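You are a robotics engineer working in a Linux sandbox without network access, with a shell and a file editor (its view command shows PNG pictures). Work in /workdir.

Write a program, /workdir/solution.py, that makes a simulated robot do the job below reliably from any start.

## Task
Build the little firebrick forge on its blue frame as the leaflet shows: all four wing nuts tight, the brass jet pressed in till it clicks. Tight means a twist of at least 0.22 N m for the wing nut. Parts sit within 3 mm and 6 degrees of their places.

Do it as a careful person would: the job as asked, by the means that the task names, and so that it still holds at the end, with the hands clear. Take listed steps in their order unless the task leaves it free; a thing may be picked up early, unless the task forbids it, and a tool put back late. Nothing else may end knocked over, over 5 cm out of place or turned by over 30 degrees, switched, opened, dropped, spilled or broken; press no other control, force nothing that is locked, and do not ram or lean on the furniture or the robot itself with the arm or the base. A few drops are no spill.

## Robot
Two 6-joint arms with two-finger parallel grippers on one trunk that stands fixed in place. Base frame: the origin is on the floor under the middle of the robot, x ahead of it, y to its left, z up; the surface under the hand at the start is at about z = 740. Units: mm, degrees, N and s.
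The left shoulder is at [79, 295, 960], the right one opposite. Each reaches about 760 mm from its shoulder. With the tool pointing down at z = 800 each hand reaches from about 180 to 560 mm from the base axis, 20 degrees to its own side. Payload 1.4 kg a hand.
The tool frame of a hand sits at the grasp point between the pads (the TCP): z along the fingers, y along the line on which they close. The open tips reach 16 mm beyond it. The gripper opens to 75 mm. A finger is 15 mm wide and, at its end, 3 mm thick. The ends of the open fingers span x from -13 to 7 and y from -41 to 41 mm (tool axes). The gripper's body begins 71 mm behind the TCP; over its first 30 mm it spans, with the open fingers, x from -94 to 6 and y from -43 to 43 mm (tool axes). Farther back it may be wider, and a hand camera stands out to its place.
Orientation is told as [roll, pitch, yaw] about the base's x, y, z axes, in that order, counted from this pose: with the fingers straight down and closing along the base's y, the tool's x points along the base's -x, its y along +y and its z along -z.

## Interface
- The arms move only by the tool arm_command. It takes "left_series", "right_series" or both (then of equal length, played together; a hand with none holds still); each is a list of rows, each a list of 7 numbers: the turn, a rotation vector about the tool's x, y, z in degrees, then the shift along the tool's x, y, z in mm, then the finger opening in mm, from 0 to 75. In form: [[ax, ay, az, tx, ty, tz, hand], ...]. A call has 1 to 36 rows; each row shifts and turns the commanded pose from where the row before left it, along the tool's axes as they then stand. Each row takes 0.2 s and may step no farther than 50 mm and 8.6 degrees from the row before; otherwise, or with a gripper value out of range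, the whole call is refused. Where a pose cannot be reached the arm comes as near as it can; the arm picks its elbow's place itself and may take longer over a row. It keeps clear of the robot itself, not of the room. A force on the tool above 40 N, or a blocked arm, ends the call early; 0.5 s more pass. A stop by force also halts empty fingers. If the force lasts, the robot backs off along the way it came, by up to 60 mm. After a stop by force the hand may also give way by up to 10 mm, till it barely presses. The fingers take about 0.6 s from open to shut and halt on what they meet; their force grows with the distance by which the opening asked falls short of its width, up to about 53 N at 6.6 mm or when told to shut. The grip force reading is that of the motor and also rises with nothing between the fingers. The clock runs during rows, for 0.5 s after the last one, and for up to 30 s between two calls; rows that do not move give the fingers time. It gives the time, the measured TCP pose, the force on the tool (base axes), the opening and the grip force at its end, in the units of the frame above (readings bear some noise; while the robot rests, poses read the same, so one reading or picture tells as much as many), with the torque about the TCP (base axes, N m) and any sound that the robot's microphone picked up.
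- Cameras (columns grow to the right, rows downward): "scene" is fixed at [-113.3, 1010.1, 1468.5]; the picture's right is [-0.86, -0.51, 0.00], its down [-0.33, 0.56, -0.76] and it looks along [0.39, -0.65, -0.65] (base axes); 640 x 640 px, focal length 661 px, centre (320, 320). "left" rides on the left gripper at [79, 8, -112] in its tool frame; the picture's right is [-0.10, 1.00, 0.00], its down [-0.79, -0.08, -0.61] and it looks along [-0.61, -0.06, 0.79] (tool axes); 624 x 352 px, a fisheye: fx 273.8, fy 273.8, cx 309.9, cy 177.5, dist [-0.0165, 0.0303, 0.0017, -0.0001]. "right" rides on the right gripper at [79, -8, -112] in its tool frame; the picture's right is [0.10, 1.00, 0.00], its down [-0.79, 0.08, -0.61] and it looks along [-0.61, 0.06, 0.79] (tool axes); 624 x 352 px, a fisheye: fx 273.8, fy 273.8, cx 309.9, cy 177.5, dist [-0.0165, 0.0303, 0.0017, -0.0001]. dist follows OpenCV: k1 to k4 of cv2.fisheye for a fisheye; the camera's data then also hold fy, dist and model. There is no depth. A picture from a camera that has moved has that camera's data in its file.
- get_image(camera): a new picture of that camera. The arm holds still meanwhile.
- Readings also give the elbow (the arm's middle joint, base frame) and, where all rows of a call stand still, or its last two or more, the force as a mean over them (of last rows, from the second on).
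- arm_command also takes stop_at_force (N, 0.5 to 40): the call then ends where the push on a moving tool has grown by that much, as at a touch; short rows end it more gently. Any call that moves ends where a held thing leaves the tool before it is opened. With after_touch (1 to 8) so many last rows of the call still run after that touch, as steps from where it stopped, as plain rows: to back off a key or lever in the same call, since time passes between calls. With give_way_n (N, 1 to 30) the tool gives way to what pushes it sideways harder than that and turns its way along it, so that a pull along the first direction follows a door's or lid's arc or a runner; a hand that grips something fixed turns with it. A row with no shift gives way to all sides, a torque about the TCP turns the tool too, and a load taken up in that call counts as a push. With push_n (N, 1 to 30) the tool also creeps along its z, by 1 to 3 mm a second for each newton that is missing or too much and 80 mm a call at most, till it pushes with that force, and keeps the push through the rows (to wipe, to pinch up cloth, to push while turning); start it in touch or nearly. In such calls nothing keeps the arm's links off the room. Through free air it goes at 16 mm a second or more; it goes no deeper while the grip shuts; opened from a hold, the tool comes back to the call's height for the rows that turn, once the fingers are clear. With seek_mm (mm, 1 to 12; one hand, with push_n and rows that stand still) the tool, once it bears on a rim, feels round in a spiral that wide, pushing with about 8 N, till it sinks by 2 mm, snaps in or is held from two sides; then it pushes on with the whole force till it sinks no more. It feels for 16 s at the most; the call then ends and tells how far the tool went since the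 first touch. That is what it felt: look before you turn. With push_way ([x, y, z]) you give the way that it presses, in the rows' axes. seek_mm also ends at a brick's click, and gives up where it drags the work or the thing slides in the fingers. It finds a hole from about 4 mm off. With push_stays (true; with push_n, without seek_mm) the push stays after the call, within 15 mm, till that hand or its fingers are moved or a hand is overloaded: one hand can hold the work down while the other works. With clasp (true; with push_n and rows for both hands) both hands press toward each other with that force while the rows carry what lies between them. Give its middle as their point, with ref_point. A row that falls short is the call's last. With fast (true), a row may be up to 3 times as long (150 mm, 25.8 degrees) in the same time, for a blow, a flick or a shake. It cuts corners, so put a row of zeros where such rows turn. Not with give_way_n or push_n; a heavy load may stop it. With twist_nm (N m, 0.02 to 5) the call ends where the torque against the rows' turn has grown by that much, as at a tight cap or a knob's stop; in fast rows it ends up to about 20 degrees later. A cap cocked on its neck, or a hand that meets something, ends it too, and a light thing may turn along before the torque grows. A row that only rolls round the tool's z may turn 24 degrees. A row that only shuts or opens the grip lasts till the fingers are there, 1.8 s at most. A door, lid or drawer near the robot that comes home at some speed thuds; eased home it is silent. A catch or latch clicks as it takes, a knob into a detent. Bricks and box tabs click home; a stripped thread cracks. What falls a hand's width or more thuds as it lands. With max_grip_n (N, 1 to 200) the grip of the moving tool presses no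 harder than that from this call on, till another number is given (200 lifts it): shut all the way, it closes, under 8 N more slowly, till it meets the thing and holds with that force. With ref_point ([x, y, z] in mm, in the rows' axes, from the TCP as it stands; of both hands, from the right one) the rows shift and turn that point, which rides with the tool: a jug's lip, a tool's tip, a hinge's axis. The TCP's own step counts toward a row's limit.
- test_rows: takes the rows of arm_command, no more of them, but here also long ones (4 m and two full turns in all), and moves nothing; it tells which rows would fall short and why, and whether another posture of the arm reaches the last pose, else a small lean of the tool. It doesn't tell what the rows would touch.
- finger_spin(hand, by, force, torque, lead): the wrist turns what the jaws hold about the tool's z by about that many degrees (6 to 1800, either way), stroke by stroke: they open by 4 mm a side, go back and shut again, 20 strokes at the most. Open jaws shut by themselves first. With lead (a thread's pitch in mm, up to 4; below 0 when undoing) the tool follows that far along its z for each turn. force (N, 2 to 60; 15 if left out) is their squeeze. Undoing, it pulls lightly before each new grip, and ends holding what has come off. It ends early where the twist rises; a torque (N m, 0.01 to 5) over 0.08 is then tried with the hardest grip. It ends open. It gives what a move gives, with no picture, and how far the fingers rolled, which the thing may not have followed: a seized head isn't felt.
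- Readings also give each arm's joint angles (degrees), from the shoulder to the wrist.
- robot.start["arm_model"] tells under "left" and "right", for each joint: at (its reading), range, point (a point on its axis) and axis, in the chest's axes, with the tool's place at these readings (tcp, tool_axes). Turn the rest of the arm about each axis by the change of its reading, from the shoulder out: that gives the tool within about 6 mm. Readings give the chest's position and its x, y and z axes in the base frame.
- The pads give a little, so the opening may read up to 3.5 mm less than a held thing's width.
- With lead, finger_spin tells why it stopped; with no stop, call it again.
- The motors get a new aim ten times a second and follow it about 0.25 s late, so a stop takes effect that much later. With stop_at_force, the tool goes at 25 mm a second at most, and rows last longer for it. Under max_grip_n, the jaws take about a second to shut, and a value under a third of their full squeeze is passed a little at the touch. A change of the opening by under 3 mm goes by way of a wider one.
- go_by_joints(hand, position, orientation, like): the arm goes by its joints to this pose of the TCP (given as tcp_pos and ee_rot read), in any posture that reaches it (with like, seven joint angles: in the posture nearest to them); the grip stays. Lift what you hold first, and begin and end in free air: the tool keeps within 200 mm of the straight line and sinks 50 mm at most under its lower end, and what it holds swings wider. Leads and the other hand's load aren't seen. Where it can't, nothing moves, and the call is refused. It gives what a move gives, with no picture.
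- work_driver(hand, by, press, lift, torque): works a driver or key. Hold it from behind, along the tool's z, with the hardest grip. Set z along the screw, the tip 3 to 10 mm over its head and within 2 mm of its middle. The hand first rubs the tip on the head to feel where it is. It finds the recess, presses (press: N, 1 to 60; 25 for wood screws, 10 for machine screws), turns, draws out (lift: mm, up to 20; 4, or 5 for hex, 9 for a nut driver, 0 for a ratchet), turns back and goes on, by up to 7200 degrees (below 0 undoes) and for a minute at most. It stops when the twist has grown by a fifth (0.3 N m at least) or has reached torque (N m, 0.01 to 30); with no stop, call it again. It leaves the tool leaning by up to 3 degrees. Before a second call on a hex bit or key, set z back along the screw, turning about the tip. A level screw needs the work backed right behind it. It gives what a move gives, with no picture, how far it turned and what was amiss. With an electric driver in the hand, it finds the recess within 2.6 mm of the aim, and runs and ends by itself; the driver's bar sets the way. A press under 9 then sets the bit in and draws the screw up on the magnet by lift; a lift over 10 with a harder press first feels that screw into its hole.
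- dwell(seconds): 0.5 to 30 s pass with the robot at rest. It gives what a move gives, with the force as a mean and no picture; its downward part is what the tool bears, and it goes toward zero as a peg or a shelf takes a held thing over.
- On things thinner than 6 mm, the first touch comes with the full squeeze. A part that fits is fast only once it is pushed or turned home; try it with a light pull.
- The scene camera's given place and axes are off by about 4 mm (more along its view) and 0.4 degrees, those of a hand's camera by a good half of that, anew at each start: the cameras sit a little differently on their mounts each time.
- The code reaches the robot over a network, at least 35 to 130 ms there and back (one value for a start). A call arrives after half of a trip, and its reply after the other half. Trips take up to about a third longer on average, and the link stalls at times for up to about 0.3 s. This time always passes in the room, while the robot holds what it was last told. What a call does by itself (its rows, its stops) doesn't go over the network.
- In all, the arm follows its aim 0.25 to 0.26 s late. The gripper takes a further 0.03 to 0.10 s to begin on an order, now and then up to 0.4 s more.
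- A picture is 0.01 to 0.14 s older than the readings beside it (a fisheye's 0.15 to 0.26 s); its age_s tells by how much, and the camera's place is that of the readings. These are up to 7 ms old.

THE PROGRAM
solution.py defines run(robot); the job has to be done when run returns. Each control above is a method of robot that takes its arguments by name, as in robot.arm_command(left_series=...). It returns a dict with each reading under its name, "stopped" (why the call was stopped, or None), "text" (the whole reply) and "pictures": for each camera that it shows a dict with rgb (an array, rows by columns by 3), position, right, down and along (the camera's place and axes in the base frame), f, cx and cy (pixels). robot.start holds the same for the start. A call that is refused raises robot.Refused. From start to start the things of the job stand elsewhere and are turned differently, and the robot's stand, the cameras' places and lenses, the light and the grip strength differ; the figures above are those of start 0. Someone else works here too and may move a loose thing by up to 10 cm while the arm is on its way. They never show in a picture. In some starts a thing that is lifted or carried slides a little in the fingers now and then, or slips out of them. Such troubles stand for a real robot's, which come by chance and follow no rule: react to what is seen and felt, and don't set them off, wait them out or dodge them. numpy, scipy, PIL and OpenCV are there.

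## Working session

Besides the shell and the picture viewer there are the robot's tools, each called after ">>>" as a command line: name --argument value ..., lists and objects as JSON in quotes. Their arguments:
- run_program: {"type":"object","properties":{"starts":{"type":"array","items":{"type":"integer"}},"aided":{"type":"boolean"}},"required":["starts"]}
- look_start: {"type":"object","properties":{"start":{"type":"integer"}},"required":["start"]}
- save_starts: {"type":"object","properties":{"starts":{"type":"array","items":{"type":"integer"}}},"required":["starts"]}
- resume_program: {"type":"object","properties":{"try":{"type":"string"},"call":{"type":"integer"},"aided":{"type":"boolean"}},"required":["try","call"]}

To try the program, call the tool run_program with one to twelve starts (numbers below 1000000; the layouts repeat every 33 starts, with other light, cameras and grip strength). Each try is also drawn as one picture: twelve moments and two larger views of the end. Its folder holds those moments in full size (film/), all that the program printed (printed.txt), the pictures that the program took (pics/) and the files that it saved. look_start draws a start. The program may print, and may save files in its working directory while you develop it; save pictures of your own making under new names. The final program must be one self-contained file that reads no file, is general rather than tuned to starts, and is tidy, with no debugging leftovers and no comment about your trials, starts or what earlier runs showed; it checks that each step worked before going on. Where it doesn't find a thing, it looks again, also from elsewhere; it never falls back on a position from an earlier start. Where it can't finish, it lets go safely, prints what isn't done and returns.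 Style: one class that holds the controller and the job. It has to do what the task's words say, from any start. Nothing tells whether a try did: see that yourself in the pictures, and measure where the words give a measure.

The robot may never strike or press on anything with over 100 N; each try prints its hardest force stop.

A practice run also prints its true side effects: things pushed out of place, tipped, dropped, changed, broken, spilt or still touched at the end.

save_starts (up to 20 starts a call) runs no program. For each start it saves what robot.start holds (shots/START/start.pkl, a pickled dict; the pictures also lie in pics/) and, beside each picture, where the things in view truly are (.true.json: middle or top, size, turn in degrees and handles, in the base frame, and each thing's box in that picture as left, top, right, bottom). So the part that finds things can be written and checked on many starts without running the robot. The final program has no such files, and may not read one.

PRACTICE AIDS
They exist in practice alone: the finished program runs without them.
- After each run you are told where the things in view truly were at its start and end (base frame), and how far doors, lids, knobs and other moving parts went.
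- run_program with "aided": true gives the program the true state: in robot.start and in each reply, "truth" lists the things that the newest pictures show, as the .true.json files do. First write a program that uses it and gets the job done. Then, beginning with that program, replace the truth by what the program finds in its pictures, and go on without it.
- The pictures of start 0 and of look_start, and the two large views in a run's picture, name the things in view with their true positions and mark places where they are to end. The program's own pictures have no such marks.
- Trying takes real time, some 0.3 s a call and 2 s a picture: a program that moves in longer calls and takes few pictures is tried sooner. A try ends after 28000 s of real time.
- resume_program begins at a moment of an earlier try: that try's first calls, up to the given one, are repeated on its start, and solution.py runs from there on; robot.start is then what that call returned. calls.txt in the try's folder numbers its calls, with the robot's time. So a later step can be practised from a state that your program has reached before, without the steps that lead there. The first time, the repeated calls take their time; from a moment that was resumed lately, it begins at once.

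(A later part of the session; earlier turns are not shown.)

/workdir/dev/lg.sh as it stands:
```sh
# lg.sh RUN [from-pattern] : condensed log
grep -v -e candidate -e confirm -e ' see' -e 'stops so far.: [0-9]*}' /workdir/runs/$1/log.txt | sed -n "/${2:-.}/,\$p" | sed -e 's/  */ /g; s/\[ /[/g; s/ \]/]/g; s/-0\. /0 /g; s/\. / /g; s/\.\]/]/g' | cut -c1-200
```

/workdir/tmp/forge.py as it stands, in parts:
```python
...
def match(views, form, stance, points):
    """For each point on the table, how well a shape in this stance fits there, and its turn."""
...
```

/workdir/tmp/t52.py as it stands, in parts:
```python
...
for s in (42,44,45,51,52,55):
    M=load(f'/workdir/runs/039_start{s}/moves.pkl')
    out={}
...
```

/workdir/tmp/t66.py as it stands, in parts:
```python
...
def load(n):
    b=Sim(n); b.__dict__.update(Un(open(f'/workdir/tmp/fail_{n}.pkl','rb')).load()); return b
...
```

```bash
cd /workdir; cp -r src src_bak_047
```

```text
(no output)
```

>>> run_program --starts '[102,105,110,127,113,119]' --aided true

```text
start 102: the program ran to its end; ended at 2003 s after 1083 calls; force stops 0; side effects: none; picture: runs/047_start102/film.png
truly, at the start (base frame, mm): forge frame middle [494.0, 139.0, 822.0], turned -95.0 degrees; flat firebrick middle [275.0, 308.0, 756.0], turned 3.0 degrees; flat firebrick middle [480.0, 288.0, 756.0], turned 1.0 degrees; flat firebrick middle [282.0, 388.0, 756.0], turned -2.0 degrees; flat firebrick middle [486.0, 381.0, 756.0], turned 4.0 degrees; flat firebrick middle [319.0, 561.0, 756.0], turned -31.0 degrees; bored firebrick middle [519.0, 543.0, 756.0], turned -71.0 degrees; long firebrick middle [331.0, -26.0, 768.0], turned 98.0 degrees; clamp bar middle [238.0, 150.0, 745.0], turned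 73.0 degrees; long firebrick middle [653.0, -103.0, 768.0], turned 40.0 degrees; clamp bar middle [314.0, 119.0, 745.0], turned 96.0 degrees; short firebrick middle [496.0, -242.0, 768.0], turned 84.0 degrees; burner nozzle middle [507.0, -67.0, 763.0], turned -36.0 degrees; burner pipe middle [295.0, -176.0, 796.0], turned -76.0 degrees; air bell middle [424.0, -174.0, 765.0], turned 120.0 degrees; wing nut middle [481.0, -336.0, 749.0], turned -169.0 degrees
truly, at the end (base frame, mm): forge frame middle [365.0, 38.0, 822.0], turned -88.0 degrees; flat firebrick middle [421.0, 39.0, 776.0], turned -88.0 degrees; flat firebrick middle [365.0, 38.0, 776.0], turned -89.0 degrees; flat firebrick middle [309.0, 36.0, 865.0], turned -89.0 degrees; flat firebrick middle [310.0, 36.0, 776.0], turned -89.0 degrees; flat firebrick middle [421.0, 39.0, 865.0], turned -88.0 degrees; bored firebrick middle [365.0, 37.0, 865.0], turned 91.0 degrees; long firebrick middle [367.0, -18.0, 820.0], turned 92.0 degrees; clamp bar middle [311.0, 35.0, 886.0], turned 92.0 degrees; long firebrick middle [364.0, 93.0, 820.0], turned 92.0 degrees; clamp bar middle [420.0, 39.0, 886.0], turned 91.0 degrees; burner nozzle middle [364.0, 37.0, 880.0], turned -30.0 degrees; burner pipe middle [364.0, 37.0, 925.0], turned -68.0 degrees; air bell middle [364.0, 37.0, 975.0], turned 148.0 degrees; wing nut middle [423.0, -42.0, 900.0], turned -127.0 degrees; wing nut middle [313.0, -45.0, 899.0], turned 37.0 degrees
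part 14, nut: the nut is not where it was
All parts are in.

start 105: the program ran to its end; ended at 1984 s after 1087 calls; force stops 0; side effects: none; picture: runs/047_start105/film.png
truly, at the start (base frame, mm): forge frame middle [485.0, -1.0, 822.0], turned -87.0 degrees; flat firebrick middle [297.0, 172.0, 756.0], turned 18.0 degrees; flat firebrick middle [499.0, 200.0, 756.0], turned 7.0 degrees; flat firebrick middle [306.0, 272.0, 756.0], turned 4.0 degrees; flat firebrick middle [483.0, 294.0, 756.0], turned -3.0 degrees; flat firebrick middle [363.0, 465.0, 756.0], turned 120.0 degrees; bored firebrick middle [508.0, 451.0, 756.0], turned -124.0 degrees; long firebrick middle [529.0, -143.0, 768.0], turned 91.0 degrees; clamp bar middle [353.0, 8.0, 745.0], turned -94.0 degrees; long firebrick middle [486.0, -293.0, 768.0], turned -179.0 degrees; clamp bar middle [270.0, -58.0, 745.0], turned -96.0 degrees; short firebrick middle [554.0, -379.0, 768.0], turned 104.0 degrees; burner nozzle middle [621.0, -241.0, 763.0], turned -177.0 degrees; burner pipe middle [306.0, -307.0, 796.0], turned -100.0 degrees; air bell middle [416.0, -297.0, 765.0], turned -90.0 degrees; wing nut middle [398.0, -395.0, 749.0], turned -97.0 degrees
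truly, at the end (base frame, mm): forge frame middle [399.0, 8.0, 822.0], turned -89.0 degrees; flat firebrick middle [344.0, 9.0, 865.0], turned -90.0 degrees; flat firebrick middle [399.0, 9.0, 776.0], turned -89.0 degrees; flat firebrick middle [344.0, 7.0, 776.0], turned -89.0 degrees; flat firebrick middle [454.0, 10.0, 776.0], turned -89.0 degrees; flat firebrick middle [455.0, 9.0, 865.0], turned -90.0 degrees; bored firebrick middle [399.0, 10.0, 865.0], turned 90.0 degrees; long firebrick middle [400.0, -48.0, 820.0], turned 91.0 degrees; clamp bar middle [343.0, 8.0, 886.0], turned -89.0 degrees; long firebrick middle [397.0, 65.0, 820.0], turned -89.0 degrees; clamp bar middle [453.0, 11.0, 886.0], turned -89.0 degrees; burner nozzle middle [399.0, 10.0, 880.0], turned -149.0 degrees; burner pipe middle [400.0, 10.0, 925.0], turned -68.0 degrees; air bell middle [399.0, 9.0, 975.0], turned -57.0 degrees; wing nut middle [342.0, 89.0, 899.0], turned -49.0 degrees; wing nut middle [456.0, -72.0, 899.0], turned 26.0 degrees
part 18, bell: the bell is not in the hand
All parts are in.

start 110: the program ran to its end; ended at 1885 s after 1075 calls; force stops 0; side effects: none; picture: runs/047_start110/film.png
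truly, at the start (base frame, mm): forge frame middle [607.0, 24.0, 822.0], turned -170.0 degrees; flat firebrick middle [393.0, 190.0, 756.0], turned -5.0 degrees; flat firebrick middle [563.0, 182.0, 756.0], turned -2.0 degrees; flat firebrick middle [403.0, 291.0, 756.0], turned 13.0 degrees; flat firebrick middle [591.0, 281.0, 756.0], turned 8.0 degrees; flat firebrick middle [465.0, 416.0, 756.0], turned 9.0 degrees; bored firebrick middle [659.0, 438.0, 756.0], turned -108.0 degrees; long firebrick middle [566.0, -269.0, 768.0], turned 101.0 degrees; clamp bar middle [339.0, 17.0, 745.0], turned -85.0 degrees; long firebrick middle [740.0, -239.0, 768.0], turned 138.0 degrees; clamp bar middle [457.0, 19.0, 745.0], turned -94.0 degrees; short firebrick middle [700.0, -358.0, 768.0], turned -10.0 degrees; burner nozzle middle [616.0, -135.0, 763.0], turned -26.0 degrees; burner pipe middle [426.0, -313.0, 796.0], turned -96.0 degrees; air bell middle [388.0, -388.0, 765.0], turned -1.0 degrees; wing nut middle [437.0, -128.0, 749.0], turned 37.0 degrees
truly, at the end (base frame, mm): forge frame middle [363.0, 11.0, 822.0], turned -177.0 degrees; flat firebrick middle [363.0, 12.0, 776.0], turned 4.0 degrees; flat firebrick middle [361.0, 66.0, 865.0], turned 4.0 degrees; flat firebrick middle [367.0, -44.0, 865.0], turned 4.0 degrees; flat firebrick middle [360.0, 67.0, 776.0], turned 4.0 degrees; flat firebrick middle [366.0, -44.0, 776.0], turned 3.0 degrees; bored firebrick middle [363.0, 11.0, 865.0], turned -176.0 degrees; long firebrick middle [305.0, 7.0, 821.0], turned -178.0 degrees; clamp bar middle [359.0, 66.0, 886.0], turned 2.0 degrees; long firebrick middle [418.0, 14.0, 820.0], turned -176.0 degrees; clamp bar middle [367.0, -44.0, 886.0],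 turned -178.0 degrees; short firebrick middle [366.0, -53.0, 820.0], turned 3.0 degrees; burner nozzle middle [361.0, 9.0, 880.0], turned 1.0 degrees; burner pipe middle [361.0, 9.0, 925.0], turned -56.0 degrees; air bell middle [361.0, 9.0, 975.0], turned 62.0 degrees; wing nut middle [278.0, 62.0, 900.0], turned -140.0 degrees
part 6, short: the short brick has to be set again
Not done: a nozzle sits 3.2 mm off its place.
All parts are in.

start 127: the program ran to its end; ended at 1974 s after 1062 calls; force stops 0; side effects: none; picture: runs/047_start127/film.png
truly, at the start (base frame, mm): forge frame middle [374.0, -13.0, 822.0], turned -91.0 degrees; flat firebrick middle [257.0, 154.0, 756.0], turned -2.0 degrees; flat firebrick middle [435.0, 129.0, 756.0], turned -2.0 degrees; flat firebrick middle [235.0, 277.0, 756.0], turned -10.0 degrees; flat firebrick middle [464.0, 263.0, 756.0], turned -3.0 degrees; flat firebrick middle [244.0, 390.0, 756.0], turned -173.0 degrees; bored firebrick middle [420.0, 414.0, 756.0], turned -27.0 degrees; long firebrick middle [567.0, -138.0, 768.0], turned -51.0 degrees; clamp bar middle [254.0, -209.0, 745.0], turned 0.0 degrees; long firebrick middle [587.0, -341.0, 768.0], turned -15.0 degrees; clamp bar middle [205.0, -5.0, 745.0], turned -95.0 degrees; short firebrick middle [403.0, -262.0, 768.0], turned 98.0 degrees; burner nozzle middle [429.0, -440.0, 763.0], turned 167.0 degrees; burner pipe middle [300.0, -367.0, 796.0], turned -90.0 degrees; air bell middle [541.0, -483.0, 765.0], turned 177.0 degrees; wing nut middle [265.0, -145.0, 749.0], turned 85.0 degrees
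truly, at the end (base frame, mm): forge frame middle [393.0, -14.0, 822.0], turned -91.0 degrees; flat firebrick middle [448.0, -15.0, 865.0], turned 89.0 degrees; flat firebrick middle [392.0, -13.0, 776.0], turned -92.0 degrees; flat firebrick middle [336.0, -13.0, 865.0], turned -92.0 degrees; flat firebrick middle [448.0, -13.0, 776.0], turned -91.0 degrees; flat firebrick middle [337.0, -13.0, 776.0], turned 88.0 degrees; bored firebrick middle [392.0, -14.0, 865.0], turned -91.0 degrees; long firebrick middle [392.0, -70.0, 820.0], turned -91.0 degrees; clamp bar middle [338.0, -12.0, 886.0], turned 89.0 degrees; long firebrick middle [393.0, 43.0, 820.0], turned -91.0 degrees; clamp bar middle [447.0, -13.0, 886.0], turned -91.0 degrees; burner nozzle middle [392.0, -14.0, 880.0], turned -146.0 degrees; burner pipe middle [392.0, -14.0, 925.0], turned -23.0 degrees; air bell middle [392.0, -14.0, 975.0], turned -116.0 degrees; wing nut middle [449.0, 67.0, 899.0], turned 6.0 degrees; wing nut middle [336.0, -94.0, 900.0], turned 65.0 degrees
part 7, flat: the flat sits badly in the hand
part 7, flat: the flat sits badly in the hand
part 16, nozzle: the nozzle is not in the hand
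part 19, jet: the jet is not where it was
part 19, jet: the jet is not where it was
part 19, jet: the jet is not where it was
part 19, jet: the jet is not where it was
part 19, jet: the jet is not where it was
part 19, jet: the jet is not where it was
part 19, jet: the jet is not where it was
part 19, jet: the jet is not where it was
CRASH SystemError('setbacks')

start 113: the program ran to its end; ended at 2031 s after 1118 calls; force stops 0; side effects: none; picture: runs/047_start113/film.png
truly, at the start (base frame, mm): forge frame middle [433.0, 135.0, 822.0], turned -89.0 degrees; flat firebrick middle [316.0, 295.0, 756.0], turned 5.0 degrees; flat firebrick middle [519.0, 289.0, 756.0], turned 11.0 degrees; flat firebrick middle [301.0, 388.0, 756.0], turned -1.0 degrees; flat firebrick middle [493.0, 392.0, 756.0], turned -7.0 degrees; flat firebrick middle [251.0, 525.0, 756.0], turned -53.0 degrees; bored firebrick middle [509.0, 519.0, 756.0], turned 153.0 degrees; long firebrick middle [595.0, -74.0, 768.0], turned 32.0 degrees; clamp bar middle [239.0, 101.0, 745.0], turned 90.0 degrees; long firebrick middle [418.0, -88.0, 768.0], turned 46.0 degrees; clamp bar middle [308.0, 145.0, 745.0], turned -92.0 degrees; short firebrick middle [724.0, -140.0, 768.0], turned 54.0 degrees; burner nozzle middle [253.0, -307.0, 763.0], turned 54.0 degrees; burner pipe middle [352.0, -213.0, 796.0], turned -87.0 degrees; air bell middle [438.0, -378.0, 765.0], turned 63.0 degrees; wing nut middle [278.0, -49.0, 749.0], turned -32.0 degrees
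truly, at the end (base frame, mm): forge frame middle [414.0, 15.0, 822.0], turned -89.0 degrees; flat firebrick middle [470.0, 17.0, 776.0], turned -89.0 degrees; flat firebrick middle [414.0, 16.0, 776.0], turned -89.0 degrees; flat firebrick middle [359.0, 15.0, 865.0], turned -90.0 degrees; flat firebrick middle [359.0, 15.0, 776.0], turned -89.0 degrees; flat firebrick middle [471.0, 16.0, 865.0], turned 90.0 degrees; bored firebrick middle [415.0, 16.0, 865.0], turned 90.0 degrees; long firebrick middle [413.0, 71.0, 820.0], turned 91.0 degrees; clamp bar middle [469.0, 17.0, 886.0], turned 90.0 degrees; long firebrick middle [415.0, -41.0, 820.0], turned 91.0 degrees; clamp bar middle [360.0, 14.0, 886.0], turned -89.0 degrees; burner nozzle middle [414.0, 16.0, 880.0], turned 25.0 degrees; burner pipe middle [414.0, 16.0, 925.0], turned -56.0 degrees; air bell middle [415.0, 15.0, 975.0], turned 116.0 degrees; wing nut middle [468.0, 98.0, 900.0], turned -64.0 degrees; wing nut middle [358.0, 96.0, 899.0], turned -163.0 degrees
part 5, long: the long brick has to be set again
All parts are in.

start 119: the program ran to its end; ended at 1995 s after 1071 calls; force stops 0; side effects: none; picture: runs/047_start119/film.png
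truly, at the start (base frame, mm): forge frame middle [529.0, -30.0, 822.0], turned 146.0 degrees; flat firebrick middle [323.0, 157.0, 756.0], turned 3.0 degrees; flat firebrick middle [553.0, 160.0, 756.0], turned 3.0 degrees; flat firebrick middle [358.0, 253.0, 756.0], turned -8.0 degrees; flat firebrick middle [535.0, 239.0, 756.0], turned -3.0 degrees; flat firebrick middle [368.0, 376.0, 756.0], turned -7.0 degrees; bored firebrick middle [542.0, 394.0, 756.0], turned -92.0 degrees; long firebrick middle [488.0, -196.0, 768.0], turned -88.0 degrees; clamp bar middle [295.0, -89.0, 745.0], turned -77.0 degrees; long firebrick middle [517.0, -291.0, 768.0], turned -67.0 degrees; clamp bar middle [356.0, -100.0, 745.0], turned -90.0 degrees; short firebrick middle [409.0, -534.0, 768.0], turned -31.0 degrees; burner nozzle middle [654.0, -240.0, 763.0], turned 138.0 degrees; burner pipe middle [367.0, -313.0, 796.0], turned -97.0 degrees; air bell middle [562.0, -526.0, 765.0], turned -130.0 degrees; wing nut middle [363.0, -391.0, 749.0], turned 122.0 degrees
truly, at the end (base frame, mm): forge frame middle [371.0, -7.0, 822.0], turned 169.0 degrees; flat firebrick middle [362.0, -61.0, 865.0], turned -11.0 degrees; flat firebrick middle [383.0, 47.0, 865.0], turned -11.0 degrees; flat firebrick middle [360.0, -61.0, 776.0], turned -10.0 degrees; flat firebrick middle [372.0, -6.0, 776.0], turned -9.0 degrees; flat firebrick middle [383.0, 48.0, 776.0], turned -9.0 degrees; bored firebrick middle [372.0, -7.0, 865.0], turned 169.0 degrees; long firebrick middle [316.0, 4.0, 820.0], turned -11.0 degrees; clamp bar middle [362.0, -61.0, 886.0], turned -11.0 degrees; long firebrick middle [426.0, -17.0, 820.0], turned -11.0 degrees; clamp bar middle [381.0, 47.0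, 886.0], turned -11.0 degrees; short firebrick middle [358.0, -69.0, 820.0], turned -11.0 degrees; burner nozzle middle [371.0, -7.0, 880.0], turned -175.0 degrees; burner pipe middle [371.0, -7.0, 925.0], turned -45.0 degrees; air bell middle [372.0, -7.0, 975.0], turned -42.0 degrees; wing nut middle [302.0, 62.0, 899.0], turned 33.0 degrees
All parts are in.
```

```bash
cd /workdir; python - <<'E'
import cv2,glob,numpy as np
ims=[]
for s in (102,105,110,127,113,119):
    f=sorted(glob.glob(f'runs/047_start{s}/pics/*scene*.png'),key=lambda f:int(f.split('/')[-1].split('_')[0]))[-1]; ims.append(cv2.imread(f))
cv2.imwrite('tmp/m.png',np.vstack([np.hstack(ims[:3]),np.hstack(ims[3:])]))
E
for s in 102 105 110 127 113 119; do echo == $s; sh dev/lg.sh 047_start$s | grep -e SETBACK -e END -e LOST -e RAKE -e raked -e heard | cut -c1-110 | tr '\n' ';' | sed -e 's/\[[0-9]* [0-9]*\] END//g'; echo; done
```

```text
== 102
[740 1270] SETBACK part 14, nut the nut is not where it was;[746 1274] LOST nut 4 [300.4 -319.6 748.4];[1071 1986] arm_command {'heard': 'snap'}; flat [0.8 0.4 0.2] 0.06 0; flat [-0.6 -1.2 0.1] 0.20 0; flat [0.7 -0.8 0.1] 0.33 0; long [-1 -0.7 0.3] 0.02 0; long [0.6 0 0.4] 0.28 0; short [1 -0.9 0.5] 0.07 0; flat [1.1 0.5 0.4] 0.26 0; bored [0 -1 0.8] 0.19 0; flat [-0.2 -0.5 0.4] 0.28 0; bar [0.8 -0.3 0.5] 0.72 0; bar [0 -0.3 0.7] 0.13 0; nut [-0.2 -0.3 -6.3] 0.40 0; nut [0.1 -0.1 -6.9] 0.70 0; nut [-0.1 -0.6 -6.4] 0.75 0; nut [0.1 -0.5 -6.9] 0.36 0; nozzle [0.3 -2.4 1] 0.67 0; pipe [1.3 -2.3 1.3] 0.45 0; bell [1.3 -1.9 1.2] 0.64 0; jet [1.2 -1.5 0.6] 0.95 0;
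== 105
[1025 1898] SETBACK part 18, bell the bell is not in the hand;[1032 1903] LOST bell 10 [416 -297.6 933.6];[1074 1965] arm_command {'heard': 'snap'}; flat [-0.4 -0.2 0.1] 0.09 0; flat [-0.5 0.6 0.1] 0.10 0; flat [0.4 0.6 0.3] 0.58 0; long [0.5 0.1 0.4] 0.46 0; long [-0.3 -0.6 0.5] 0.41 0; short [-0.1 -0.2 0.2] 0.12 0; flat [0.2 0.9 0.2] 0.24 0; bored [-0.8 -0.6 0.6] 0.23 0; flat [-1.2 0.6 0.6] 0.55 0; bar [-0.6 -0.4 0.2] 0.05 0; bar [0.4 -1 0.8] 0.12 0; nut [0.1 0 -6.8] 0.50 0; nut [0.3 -0.1 -7] 0.91 0; nut [-0.1 -0.4 -6.6] 0.65 0; nut [0.1 -0.1 -6.8] 1.50 0; nozzle [-0.9 0.3 0.7] 0.52 0; pipe [-0.7 1.1 1] 0.83 0; bell [0.1 0.9 1.3] 1.32 0; jet [0.7 0.5 0.9] 1.88 0;
== 110
[349 466] SETBACK part 6, short the short brick has to be set again; flat [0.7 0.4 0.5] 0.11 0; flat [0.5 -1.6 0.5] 0.37 0; flat [-0.1 -0.9 0.8] 0.24 0; long [2.2 1.4 0.7] 0.17 0; long [0.3 0 0.7] 0.65 0; short [0.4 0 0.4] 0.36 0; flat [-0.3 0.3 0.7] 0.37 0; bored [0.6 1.1 1] 0.12 0; flat [-0.4 0.9 0.7] 0.07 0; bar [0 0.4 0.8] 0.17 0; bar [1 -0.3 1] 0.22 0; nut [0 0.2 -6.6] 0.55 0; nut [0.3 0.1 -6.6] 0.17 0; nut [0 0.2 -5.9] 1.00 0; nut [0.1 0 -6.5] 0.20 0; nozzle [2.5 2 1.2] 0.38 0; pipe [2.2 1 0.6] 1.97 0; bell [0.6 1.8 1.5] 2.00 0; jet [-0.3 1.5 1] 1.98 0;
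== 127
[58 96] RAKE [205.6 -3.9] left -inf tilt 20 [-65.5 50.4 87.1 49.8 -19.6 -27.3];[58 96] RAKE [205.6 -3.9] left -inf tilt 20 [-65.5 50.4 87.1 49.8 -19.6 -27.3];[73 122] RAKE [205.4 -3.8] left 7.91 tilt 34 [-53.5 42.3 106.9 39.3 -34.2 -37.3];[80 138] raked 32.99;[252 392] SETBACK part 7, flat the flat sits badly in the hand;[257 395] SETBACK part 7, flat the flat sits badly in the hand;[886 1710] SETBACK part 16, nozzle the nozzle is not in the hand;[893 1715] LOST nozzle 10 [495.6 -307.4 864.8];[960 1812] SETBACK part 19, jet the jet is not where it was;[966 1816] LOST jet 4 [203.8 -163.1 762];[989 1855] SETBACK part 19, jet the jet is not where it was;[995 1858] LOST jet 4 [236.5 53.9 761.9];[1001 1880] SETBACK part 19, jet the jet is not where it was;[1007 1884] LOST jet 4 [237.4 50.3 761.9];[1012 1896] SETBACK part 19, jet the jet is not where it was;[1018 1900] LOST jet 4 [235.2 52.4 761.9];[1026 1913] SETBACK part 19, jet the jet is not where it was;[1032 1917] LOST jet 4 [238 30.8 761.9];[1037 1929] SETBACK part 19, jet the jet is not where it was;[1043 1933] LOST jet 4 [242.9 30.1 761.9];[1049 1951] SETBACK part 19, jet the jet is not where it was;[1055 1955] LOST jet 4 [240.9 31.9 761.9];[1061 1974] SETBACK part 19, jet the jet is not where it was; if n[0]>SETBACKS: raise SystemError('setbacks');
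== 113
[239 342] SETBACK part 5, long the long brick has to be set again;[1106 2012] arm_command {'heard': 'snap'}; flat [0.2 -0.2 0.2] 0.24 0; flat [-0.5 -0.3 -0] 0.05 0; flat [-0.3 0.8 -0.6] 0.07 0; long [0.2 -0.5 0.3] 0.37 0; long [0.8 -0.3 0.4] 0.31 0; short [-0.4 0.4 -0.4] 0.08 0; flat [-0.2 1.3 0.2] 0.39 0; bored [-0.5 0.7 0.5] 0.40 0; flat [0.2 0.8 0.4] 0.47 0; bar [-0.9 0 0.4] 0.09 0; bar [0.1 0.3 0.7] 0.21 0; nut [0.1 0.3 -7] 0.48 0; nut [0.6 0.3 -7.1] 0.83 0; nut [-0.2 -0.3 -6.7] 0.96 0; nut [0.4 -0.4 -6.9] 0.12 0; nozzle [-0.2 -0.2 0.6] 0.39 0; pipe [-1 1.2 0.6] 0.52 0; bell [-1.1 0.5 0.8] 0.72 0; jet [-1.3 0.2 0.5] 0.72 0;
== 119
[1058 1970] arm_command {'heard': 'snap'}; flat [0.7 0.7 0.6] 0.16 0; flat [-0.1 -1.7 0.6] 0.11 0; flat [-0.6 -0.5 0.2] 0.22 0; long [0.2 -0.7 0.5] 0.22 0; long [1.1 0.1 0.5] 0.27 0; short [1.2 0.1 0.2] 0.17 0; flat [-0.7 0.4 0.5] 0.31 0; bored [0.2 0.2 1.2] 0.47 0; flat [-1 -0.2 0.6] 0.47 0; bar [1.2 -0.8 1] 0.13 0; bar [-1 0.1 0.5] 0.23 0; nut [0.1 0.5 -6.5] 0.88 0; nut [0.3 0.1 -7] 0.42 0; nut [0.2 -0.3 -6.1] 0.84 0; nut [0 -0.2 -6.8] 1.35 0; nozzle [0.6 0.2 1.5] 0.25 0; pipe [0.5 0.6 1.1] 2.23 0; bell [-0.7 2.4 1.2] 1.29 0; jet [-0.7 2.6 0.2] 1.13 0;
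```

View /workdir/tmp/m.png

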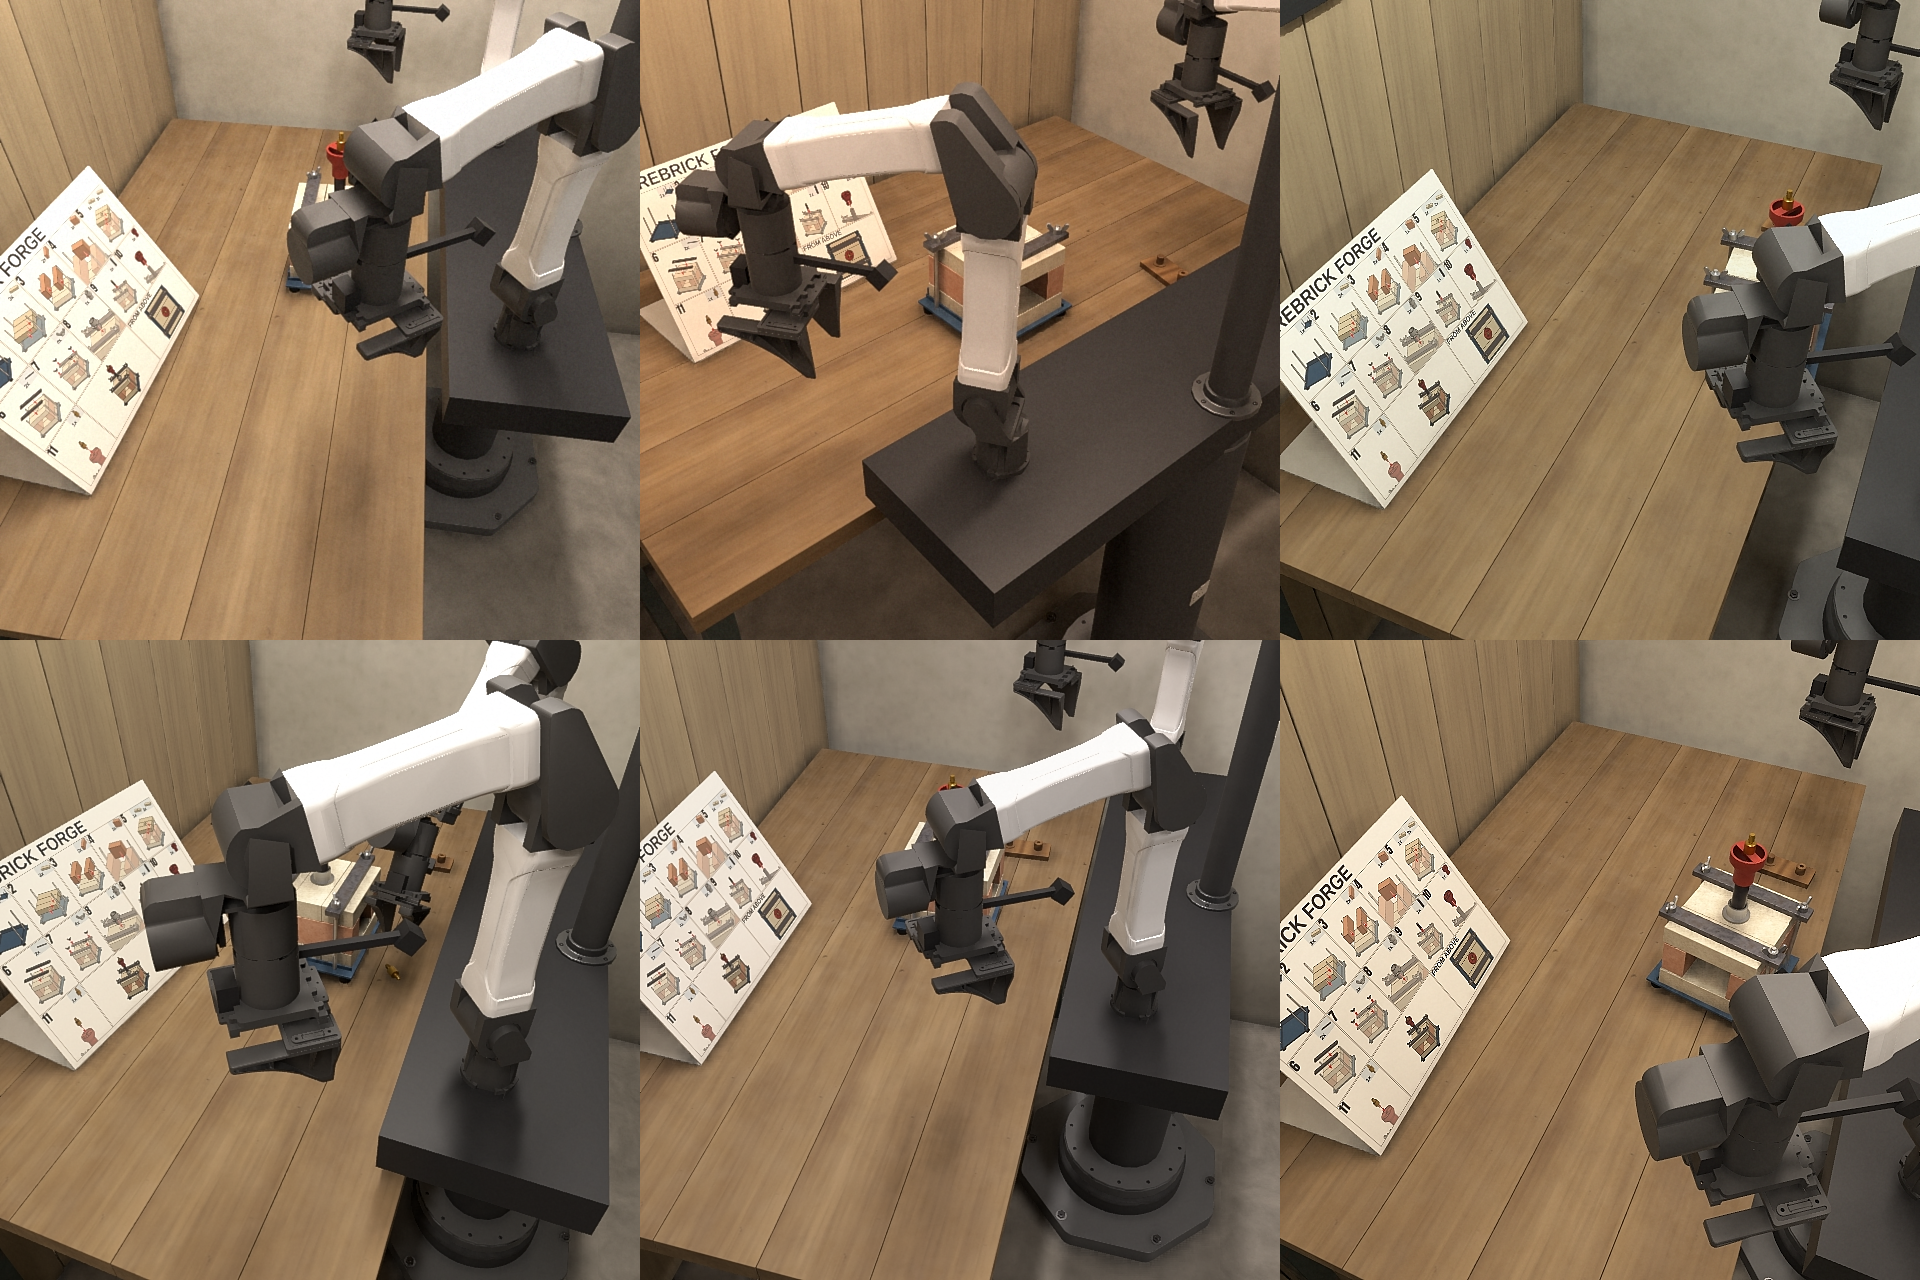

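```bash
cd /workdir && grep -c snap runs/047_start110/log.txt; sh dev/lg.sh 047_start102 'CHECKPOINT part 12' | grep -v -e settle -e inhand | sed -n '1,125p' | cut -c1-130
```

```text
1
[460 635] CHECKPOINT part 12, nut 23:26:22 81
[460 635] FETCH nut 15.65 [10, 12]
[460 635] PICK nut right [472.3 -342.7 760.4] tilt 22 [0.9 0 4.9] [-7.2 37.7 109.4 10.7 8.2 13.4]
[467 647] grip 12.50
[469 649] BRING [422.8 -46.2 897.2] [35 25.6 88.4 42.4 1.4 -5]
[471 652] CHECKPOINT held nut 23:26:40 83
[473 655] peck 2.90 [0 -0] -> [-0.1 -0.7 1.4] [-0.1 0.1 -0] [0 0.8 0.3 0.2 -0.3 -0] ray [-0.4 0.7 -0.6]
[476 659] released 28.90
[477 659] PUT nut [0.6 -1.6 2.2] [-1.7 -0.6 -0] 0.79
[477 659] TURN right 33.32 25 tilt 14 [34.6 40.1 65.3 74.7 16.8 92.4] [34.8 39.3 66.7 72 -11.2 -87.9]
[477 659] CHECKPOINT screw 23:26:51 84
[481 663] nut [81.7 54.8 158.2] 0.72
[484 671] stop stopped in row 11 (right hand): the torque grew by the amount asked; the commanded pose is now the measured one
[485 672] stroke 11 21 14.40 [0 0 0 0 0 0] -0.00 [1.7 -0.1 0.9]
[486 674] tighten 22 14.40 [0.1 0.8 -0.9 0.8 -0.6 -0.9] 0.15 0.06
[489 676] nut [82 55 157.5] 0.78
[492 691] stroke 0 24 13.70 [0 0.2 -0.2 0.2 -0.5 -0.7] 0.12 [1.4 -0.4 2.6]
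[494 692] nut [82 54.8 157] 0.81
[497 706] stroke 0 24 14.10 [0 0.6 -0.4 0.3 -0.4 -0.4] 0.08 [1.2 -0.2 1]
[499 707] nut [81.9 54.9 156.6] 0.82
[502 720] stroke 0 24 14.10 [0 0.3 -0.1 0.1 -0.4 -0.6] 0.10 [0.6 -0.3 2]
[504 721] nut [82.1 55.2 155.7] 0.79
[507 735] stroke 0 24 14.10 [0 0.6 -0.5 0.5 -0.4 -0.4] 0.08 [0.9 0.1 1.4]
[511 749] stroke 0 24 14.10 [0 0.3 0.2 -0.3 -0.3 -0.5] 0.08 [0.8 -0.4 0.7]
[515 764] stroke 0 24 14.10 [-0.1 0.3 -0.1 0 -0.2 -0.4] 0.07 [1.2 -0.6 1.9]
[519 778] stroke 0 24 14.10 [-0.1 0.6 -0.7 0.4 -0.1 -0.2] 0.03 [1.6 -0.6 2]
[523 792] stroke 0 24 14.10 [-0.1 0.8 -0.8 0.7 0.1 -0.3] 0.06 [0.6 0 1.6]
[527 806] stroke 0 24 13.70 [0 0.9 -0.5 0.4 0.1 -0.5] 0.08 [-1 -0.4 0]
[531 820] stroke 0 24 13.70 [-0.2 0.9 -0.8 0.5 0.1 0] -0.01 [0.8 -0.5 0.7]
[535 833] stroke 0 24 13.30 [-0.1 1 -0.8 0.4 0.2 -0.3] 0.05 [-0.1 -0.8 -0]
[539 846] stop stopped in row 16 (right hand): the held thing left the tool; the commanded pose is now the measured one
[540 847] stroke 0 14 7.20 [0 0 0 0 0 0.1] -0.02 [-1.5 -0.3 -5.8]
[543 849] nut [81.9 54.5 151.3] 0.80
[546 856] stop stopped in row 3 (right hand): the torque grew by the amount asked; the commanded pose is now the measured one
[547 857] stroke 9 9 13.30 [0 0 0 0 0 0] -0.00 [-1.9 0.2 -0.2]
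[548 858] tighten 10 13.30 [-0.1 -0.4 0.3 0 -0.2 -1.4] 0.25 0.19
[551 860] nut [82 54.9 151.1] 0.65
[554 866] stop stopped in row 3 (right hand): the torque grew by the amount asked; the commanded pose is now the measured one
[555 867] stroke 10 11 13.70 [0 0 0 0 0 0.1] -0.02 [0.5 0.3 0.7]
[556 868] tighten 12 12.90 [0 -0.1 0.1 -0.3 -0.2 -1.2] 0.22 0.13
[559 871] nut [82 54.8 150.8] 0.68
[562 877] stop stopped in row 5 (right hand): the torque grew by the amount asked; the commanded pose is now the measured one
[563 878] stroke 11 13 12.20 [0 0 0 0 0.1 0.1] -0.02 [-0.1 0.6 -1.1]
[564 879] tighten 14 12.20 [-0.1 0.2 -0.2 0.1 -0.5 -2.3] 0.41 0.28
[565 881] tighten 15 12.20 [0 0.4 -0.3 0.2 -0.6 -2.7] 0.49 0.36
[566 882] tighten 16 12.50 [0.1 0.8 -0.5 0.7 -0.7 -3.2] 0.57 0.52
[569 884] nut [81.9 54.9 150.7] 0.74
[572 892] stroke 7 17 13.70 [0 0.4 -0.4 0.3 0.5 0.6] -0.10 [1 -0.2 2.3]
[575 894] nut [82.4 55.2 151.7] 0.70
[582 917] DONE nut [0.4 0.2 -5.8]
[582 917] CHECKPOINT part 13, nut 23:32:15 91
[582 917] FETCH nut 15.52 [12, 6]
[582 917] PICK nut left [247.5 -101.1 760.2] tilt 22 [-0.9 0 4.9] [-65.6 40.5 101.9 12.6 -5.6 -10.6]
[584 926] excess [-0.2 1.8 -0.4 -0.4 0 -0]
[585 927] then [-0.3 0.6 -0.4 -0.1 0 -0.1]
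[591 933] grip 12.90
[593 934] BRING [417.5 118.9 897.3] [-26.9 15.5 101.7 38.4 -1.5 -1.3]
[595 939] CHECKPOINT held nut 23:32:37 93
[597 942] peck 2.90 [0 -0] -> [-0.4 -0.8 1.6] [0 0.1 0] [0 0.8 0.3 0.2 0 -0] ray [0.4 0.7 -0.6]
[599 944] peck -2 [0 -0] -> [-0.2 -0.8 1.5] [0.2 0 -0] [0 1.5 1.1 -0.3 0 0.1] ray [0.4 0.7 -0.6]
[602 948] released 28.90
[603 948] PUT nut [-0.4 -1.1 1.9] [-1.6 -0.2 0] 0.80
[603 948] TURN left 33.16 25 tilt 14 [-27.2 26 86.7 60.7 12.5 73.3] [-26.9 28.5 83.1 69.8 -14.4 -107.1]
[603 948] CHECKPOINT screw 23:32:54 94
[607 952] nut [-81.9 55 158.3] 0.78
[610 962] stop stopped in row 18 (left hand): the torque grew by the amount asked; the commanded pose is now the measured one
[611 963] stroke 8 23 14.40 [0 0 0 0 0 0] -0.00 [0.9 -0.2 0.1]
[612 964] tighten 24 14.40 [-0.1 -0.1 0.1 0 -0.1 -0.7] 0.13 0.08
[614 965] nut [-81.9 55 157.6] 0.76
[617 979] stroke 0 24 14.10 [0 0.3 -0.4 0.2 0.3 -0.6] 0.10 [0.7 -0.9 3.1]
[619 980] nut [-82 54.6 156.7] 0.80
[622 994] stroke 0 24 14.10 [0 0.1 0.1 -0.3 0.5 -0.5] 0.09 [-0.2 -0.9 2.1]
[624 995] nut [-82.4 54.8 156.9] 0.79
[627 1010] stroke 0 24 14.10 [0.2 0.1 -0.1 0.1 0.2 -1] 0.18 [-1.5 -0.1 3.5]
[629 1011] nut [-82.2 54.6 155.9] 0.79
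[632 1024] stroke 0 24 14.10 [0 0.2 -0.2 0.1 0.3 -0.5] 0.08 [0.6 -1 2.7]
[636 1038] stroke 0 24 14.10 [0.1 0 0.2 -0.5 0.3 -0.5] 0.09 [-0.9 -1 2.3]
[640 1051] stroke 0 24 14.10 [0.2 0.2 -0.1 0.1 0.2 -0.6] 0.10 [-1.2 -0.1 2.6]
[644 1066] stroke 0 24 14.10 [0 0.2 0 -0.1 0.1 -0.7] 0.12 [0.1 -1 1.9]
[648 1080] stroke 0 24 14.10 [0.1 0.4 -0.2 0 0.1 -0.5] 0.08 [-0.1 -0.8 1.9]
[652 1095] stroke 0 24 13.70 [0.1 0.3 0.1 -0.2 0.1 -0.7] 0.12 [-0.3 -0.9 1]
[656 1109] stroke 0 24 13.70 [0 0.3 0.1 -0.3 0.4 -0.8] 0.14 [-1.1 -0.8 1.6]
[660 1124] stroke 0 24 13.30 [0.1 0.5 0 -0.2 0.2 -0.8] 0.14 [-0.8 -0.9 0.7]
[664 1140] stroke 0 24 13.70 [0.1 0.6 -0.2 0.2 0.1 -1.5] 0.26 [-0.2 -0.6 0.1]
[667 1142] nut [-82.4 54.7 150.8] 0.71
[670 1149] stop stopped in row 3 (left hand): the torque grew by the amount asked; the commanded pose is now the measured one
[671 1150] stroke 18 19 12.90 [0.1 0 0 0 0 0.1] -0.02 [0.5 0.2 -0.4]
[672 1151] tighten 20 12.90 [0 0.6 -0.1 0.3 -0.6 -1.7] 0.31 0.18
[673 1153] tighten 21 12.90 [0 0.5 -0.1 0.2 -0.6 -1.7] 0.30 0.20
[674 1154] tighten 22 12.50 [0.1 0.7 -0.2 0.2 -0.7 -0.9] 0.16 0.06
[677 1156] nut [-82.2 55.1 152.2] 0.68
[680 1163] stop stopped in row 3 (left hand): the torque grew by the amount asked; the commanded pose is now the measured one
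[681 1164] stroke 0 0 13.30 [0 0 0 0 0 0] -0.00 [-0.6 -0.3 1.4]
[682 1166] tighten 1 13.30 [0 -0.8 0.2 -0.3 -0.4 -2] 0.37 0.22
[683 1167] tighten 2 13.30 [0 -1 0.6 -0.6 -0.5 -2.4] 0.42 0.29
[684 1168] tighten 3 13.30 [0 -0.8 0.3 -0.4 -0.5 -2.7] 0.49 0.35
[685 1170] tighten 4 13.30 [0 -1.1 0.7 -0.8 -0.6 -3.2] 0.58 0.43
[688 1172] nut [-81.9 54.5 151] 0.74
[695 1195] TURN right 32.88 25 tilt 14 [34.6 40 65.4 74.6 16.8 92.4] [34.8 39.2 66.7 72 -11.1 -87.9]
[695 1195] CHECKPOINT screw 23:38:50 101
[700 1204] nut [81.5 54.6 151.1] 0.72
[705 1210] nut [82 55 151.2] 0.72
[710 1216] nut [82.3 55.1 151.8] 0.70
[715 1223] nut [82.3 54.6 151.9] 0.70
[720 1229] nut [81.9 54.8 151.1] 0.69
[723 1235] stop stopped in row 4 (right hand): the torque grew by the amount asked; the commanded pose is now the measured one
[724 1236] stroke 6 7 12.90 [-0.1 0.1 0 0 0.1 0.1] -0.02 [1.6 0 0.1]
[725 1238] tighten 8 12.90 [-0.2 -0.5 -0.1 -0.3 -0.1 -1.8] 0.32 0.31
[726 1239] tighten 9 12.50 [-0.1 -0.5 0 -0.3 -0.3 -2.1] 0.38 0.35
[727 1240] tighten 10 12.50 [0 -0.1 -0.3 -0.1 -0.4 -2.5] 0.44 0.38
[728 1242] tighten 11 12.50 [0 -0.1 -0.1 -0.3 -0.7 -3.3] 0.59 0.49
[731 1244] nut [81.9 54.7 151.2] 0.66
[738 1266] DONE nut [0.2 -0.1 -6.9]
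[738 1266] CHECKPOINT part 14, nut 23:40:23 105
[738 1266] FETCH nut 14.73 [12, 12]
[738 1266] PICK nut right [298.6 -322.8 760.2] tilt 14 [-0.1 0 4.2] [-6 16.3 144 13.1 14.9 64.4]
[740 1270] SETBACK part 14, nut the nut is not where it was
[746 1274] CHECKPOINT part 14, nut 23:40:34 106
[746 1274] LOST nut 4 [300.4 -319.6 748.4]
[748 1276] SEARCH nut [300.4 -319.6 740]
[750 1279] SEARCH nut [300.4 -319.6 740]
[752 1281] FETCH nut 15.30 [12, 12]
[752 1281] PICK nut right [372.6 -339.6 760.2] tilt 22 [-0.9 0 4.9] [-4.2 29.9 121.9 29.9 -19.7 -99.6]
[759 1292] grip 13.70
[761 1293] BRING [311.5 -47.5 897.5] [43.5 8.3 111.1 37.5 6.3 3.8]
```

```bash
cd /workdir && cat > dev/nuts.py <<'E'
# nuts.py RUN... : one line per screw_down
import sys,re,pickle,glob
for run in sys.argv[1:]:
  for d in sorted(glob.glob(f'/workdir/runs/{run}*')):
    op={}
    with open(d+'/moves.pkl','rb') as h:
        while True:
            try: m=pickle.load(h); op[m[0]]=m[7]
            except EOFError: break
    out=None; last=''
    for l in open(d+'/log.txt'):
        m=re.match(r'\[(\d+) (\d+)\] +(\S+) ?(.*)',l)
        if not m: continue
        n,w,r=int(m[1]),m[3],re.sub(r'\[[^\]]*\]','V',m[4]).split()
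        if w=='TURN': out=[f'{d[-8:]} {n} {r[0][0]}{r[2]}/{r[4]}:']; last=w
        elif out is None: continue
        elif w=='stroke': out.append('.' if r[0]=='0' and int(r[1])>15 and abs(float(r[4]))<.26 and float(r[2])>11 else f' s{r[0]}-{r[1]}'+('' if 11<float(r[2])<17 else f'(!{r[2]})')+(f'={r[4]}' if abs(float(r[4]))>=.26 else '')); last=w
        elif w=='tighten': out.append(f' {r[3][1:]}'+(f'/{r[4][1:]}' if float(r[3])>=.52 else '')+('' if 11<float(r[1])<17 else f'(!{r[1]})')); last=w
        elif w=='nut':
            if last=='nut': out.append(f' X{op.get(n-3,0):.0f}')
            last=w; z=m[4].replace(']',' ').replace('[',' ').split()
            if z[-1]=='None': out.append(' blind')
        elif w in('DONE','SETBACK') or w=='dwell' or (w=='CHECKPOINT' and r[0]!='screw'):
            pass
        if out and (w in('DONE','SETBACK')): print(''.join(out),w=='SETBACK' and m[4] or ''); out=None
        if w=='TURN':
            if 'prev' in dir() and prev is not None and prev is not out: print(''.join(prev))
        prev=out
E
python dev/nuts.py 047
```

```text
start102 477 r25/14: s11-21 .15........... s0-14(!7.20) s9-9 .25 s10-11 .22 s11-13 .41 .49 .57/.52 s7-17 
start102 603 l25/14: s8-23 .13........... s0-24=0.26 s18-19 .31 .30 .16 s0-0 .37 .42 .49 .58/.43
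start102 695 r25/14: X25 X25 X25 X25 s6-7 .32 .38 .44 .59/.49 
start102 769 r25/14: s12-24............ .46 .54/.38 s6-16 
start102 871 l25/14: s18-23 .07............ s0-13 .34 .33 .40 .45 .47 .52/.49 .59/.53
start102 958 r25/14: s3-8 .33 .30 .40 .40 .46 .44 .53/.41 
start105 447 r23/22: s9-22............ .40 .50 .52/.46 s3-13 
start105 551 l25/14: s1-24......... s0-24(!7.20) s6-24. s0-24(!7.20) s11-17 .25 s16-19 .37 .35 .38 .42 .38 s0-0 .37 .46 .57/.51
start105 661 r23/22: s8-11 .51 .53/.41 
start105 737 r25/14: s16-24.......... s0-24(!7.20) s9-24 s0-3(!7.20) s0-9 .32 .38 .44 .46 .48 .43 .52/.43 .51 .43 .54/.46 s7-17 
start105 857 l25/14: s18-24............ s0-12 .49 .49 .58/.46
start105 937 r25/14: s4-8 .26 .11 s9-11 .40 .46 .53/.39 
start110 544 r25/14: s9-23 .14............ .34 .42 .49 .53/.52 s4-14=-0.29 
start110 645 r23/22: s8-22........... s0-13 .37 .36 .38 .45 .52/.30
start110 720 r25/14: s5-7 .62/.50 
start110 759 l25/14:........... s0-6 .35 .39 .40 .45 .54/.44 s15-24 s0-1 
start110 868 l25/14:............ s0-10 .01/.83
start110 938 l25/14: s0-0 .40 .50 .54/.49 
start113 494 r21/22: s8-20............ s0-2 .47 .61/.45 s18-20 s0-8 
start113 603 l23/22: s9-22........... s0-22(!7.30) s8-10 .27 .14 s11-11 .25 s11-11 .08 s11-11 .22 s11-13 .38 .36 .48 .54/.43
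start113 717 r21/22: s11-13 .32 .36 .36 .41 .40 .44 .53/.38 
start113 785 r25/14: s11-24............ .45 .58/.49 s7-17 
start113 907 l25/14: s18-24............ s0-6 .62/.48
start113 986 r25/14: s6-20 .37 .37 .42 .42 s0-0 .42 .48 .49 .57/.48 
start119 504 r25/14: s8-19 .21........... s0-14 .51 .59/.43 s10-20 
start119 608 r25/14: s11-24............ s0-8 .52/.37
start119 686 r25/14: s2-2 .21 s2-2 .28 .12 s3-5 .37 .43 .49 .55/.52 
start119 745 l25/14:............ s0-7 .56/.37 s18-24 s0-4 
start119 846 l21/22:............. .30 s14-17 .34 .44 .52/.38
start119 932 l25/14: s0-0 .40 .38 .49 .54/.41 
start127 451 r25/14: s11-24........... s0-24=0.55 s3-13 
start127 546 l25/14: s10-24............ s0-9 .39 .48 .57/.45
start127 623 r25/14: s10-12 .38 .42 .45 .48 .47 .40 .33 .53/.42 
start127 669 r25/14: s13-24........... s0-10 .46 .51 .58/.42 s14-24 
start127 766 l25/14:............ s0-13 .41 .46 .44 .53/.45
start127 842 r25/14: s0-0 .18 s0-6 .32 .46 .47 .50 .52/.47 .59/.45 
```

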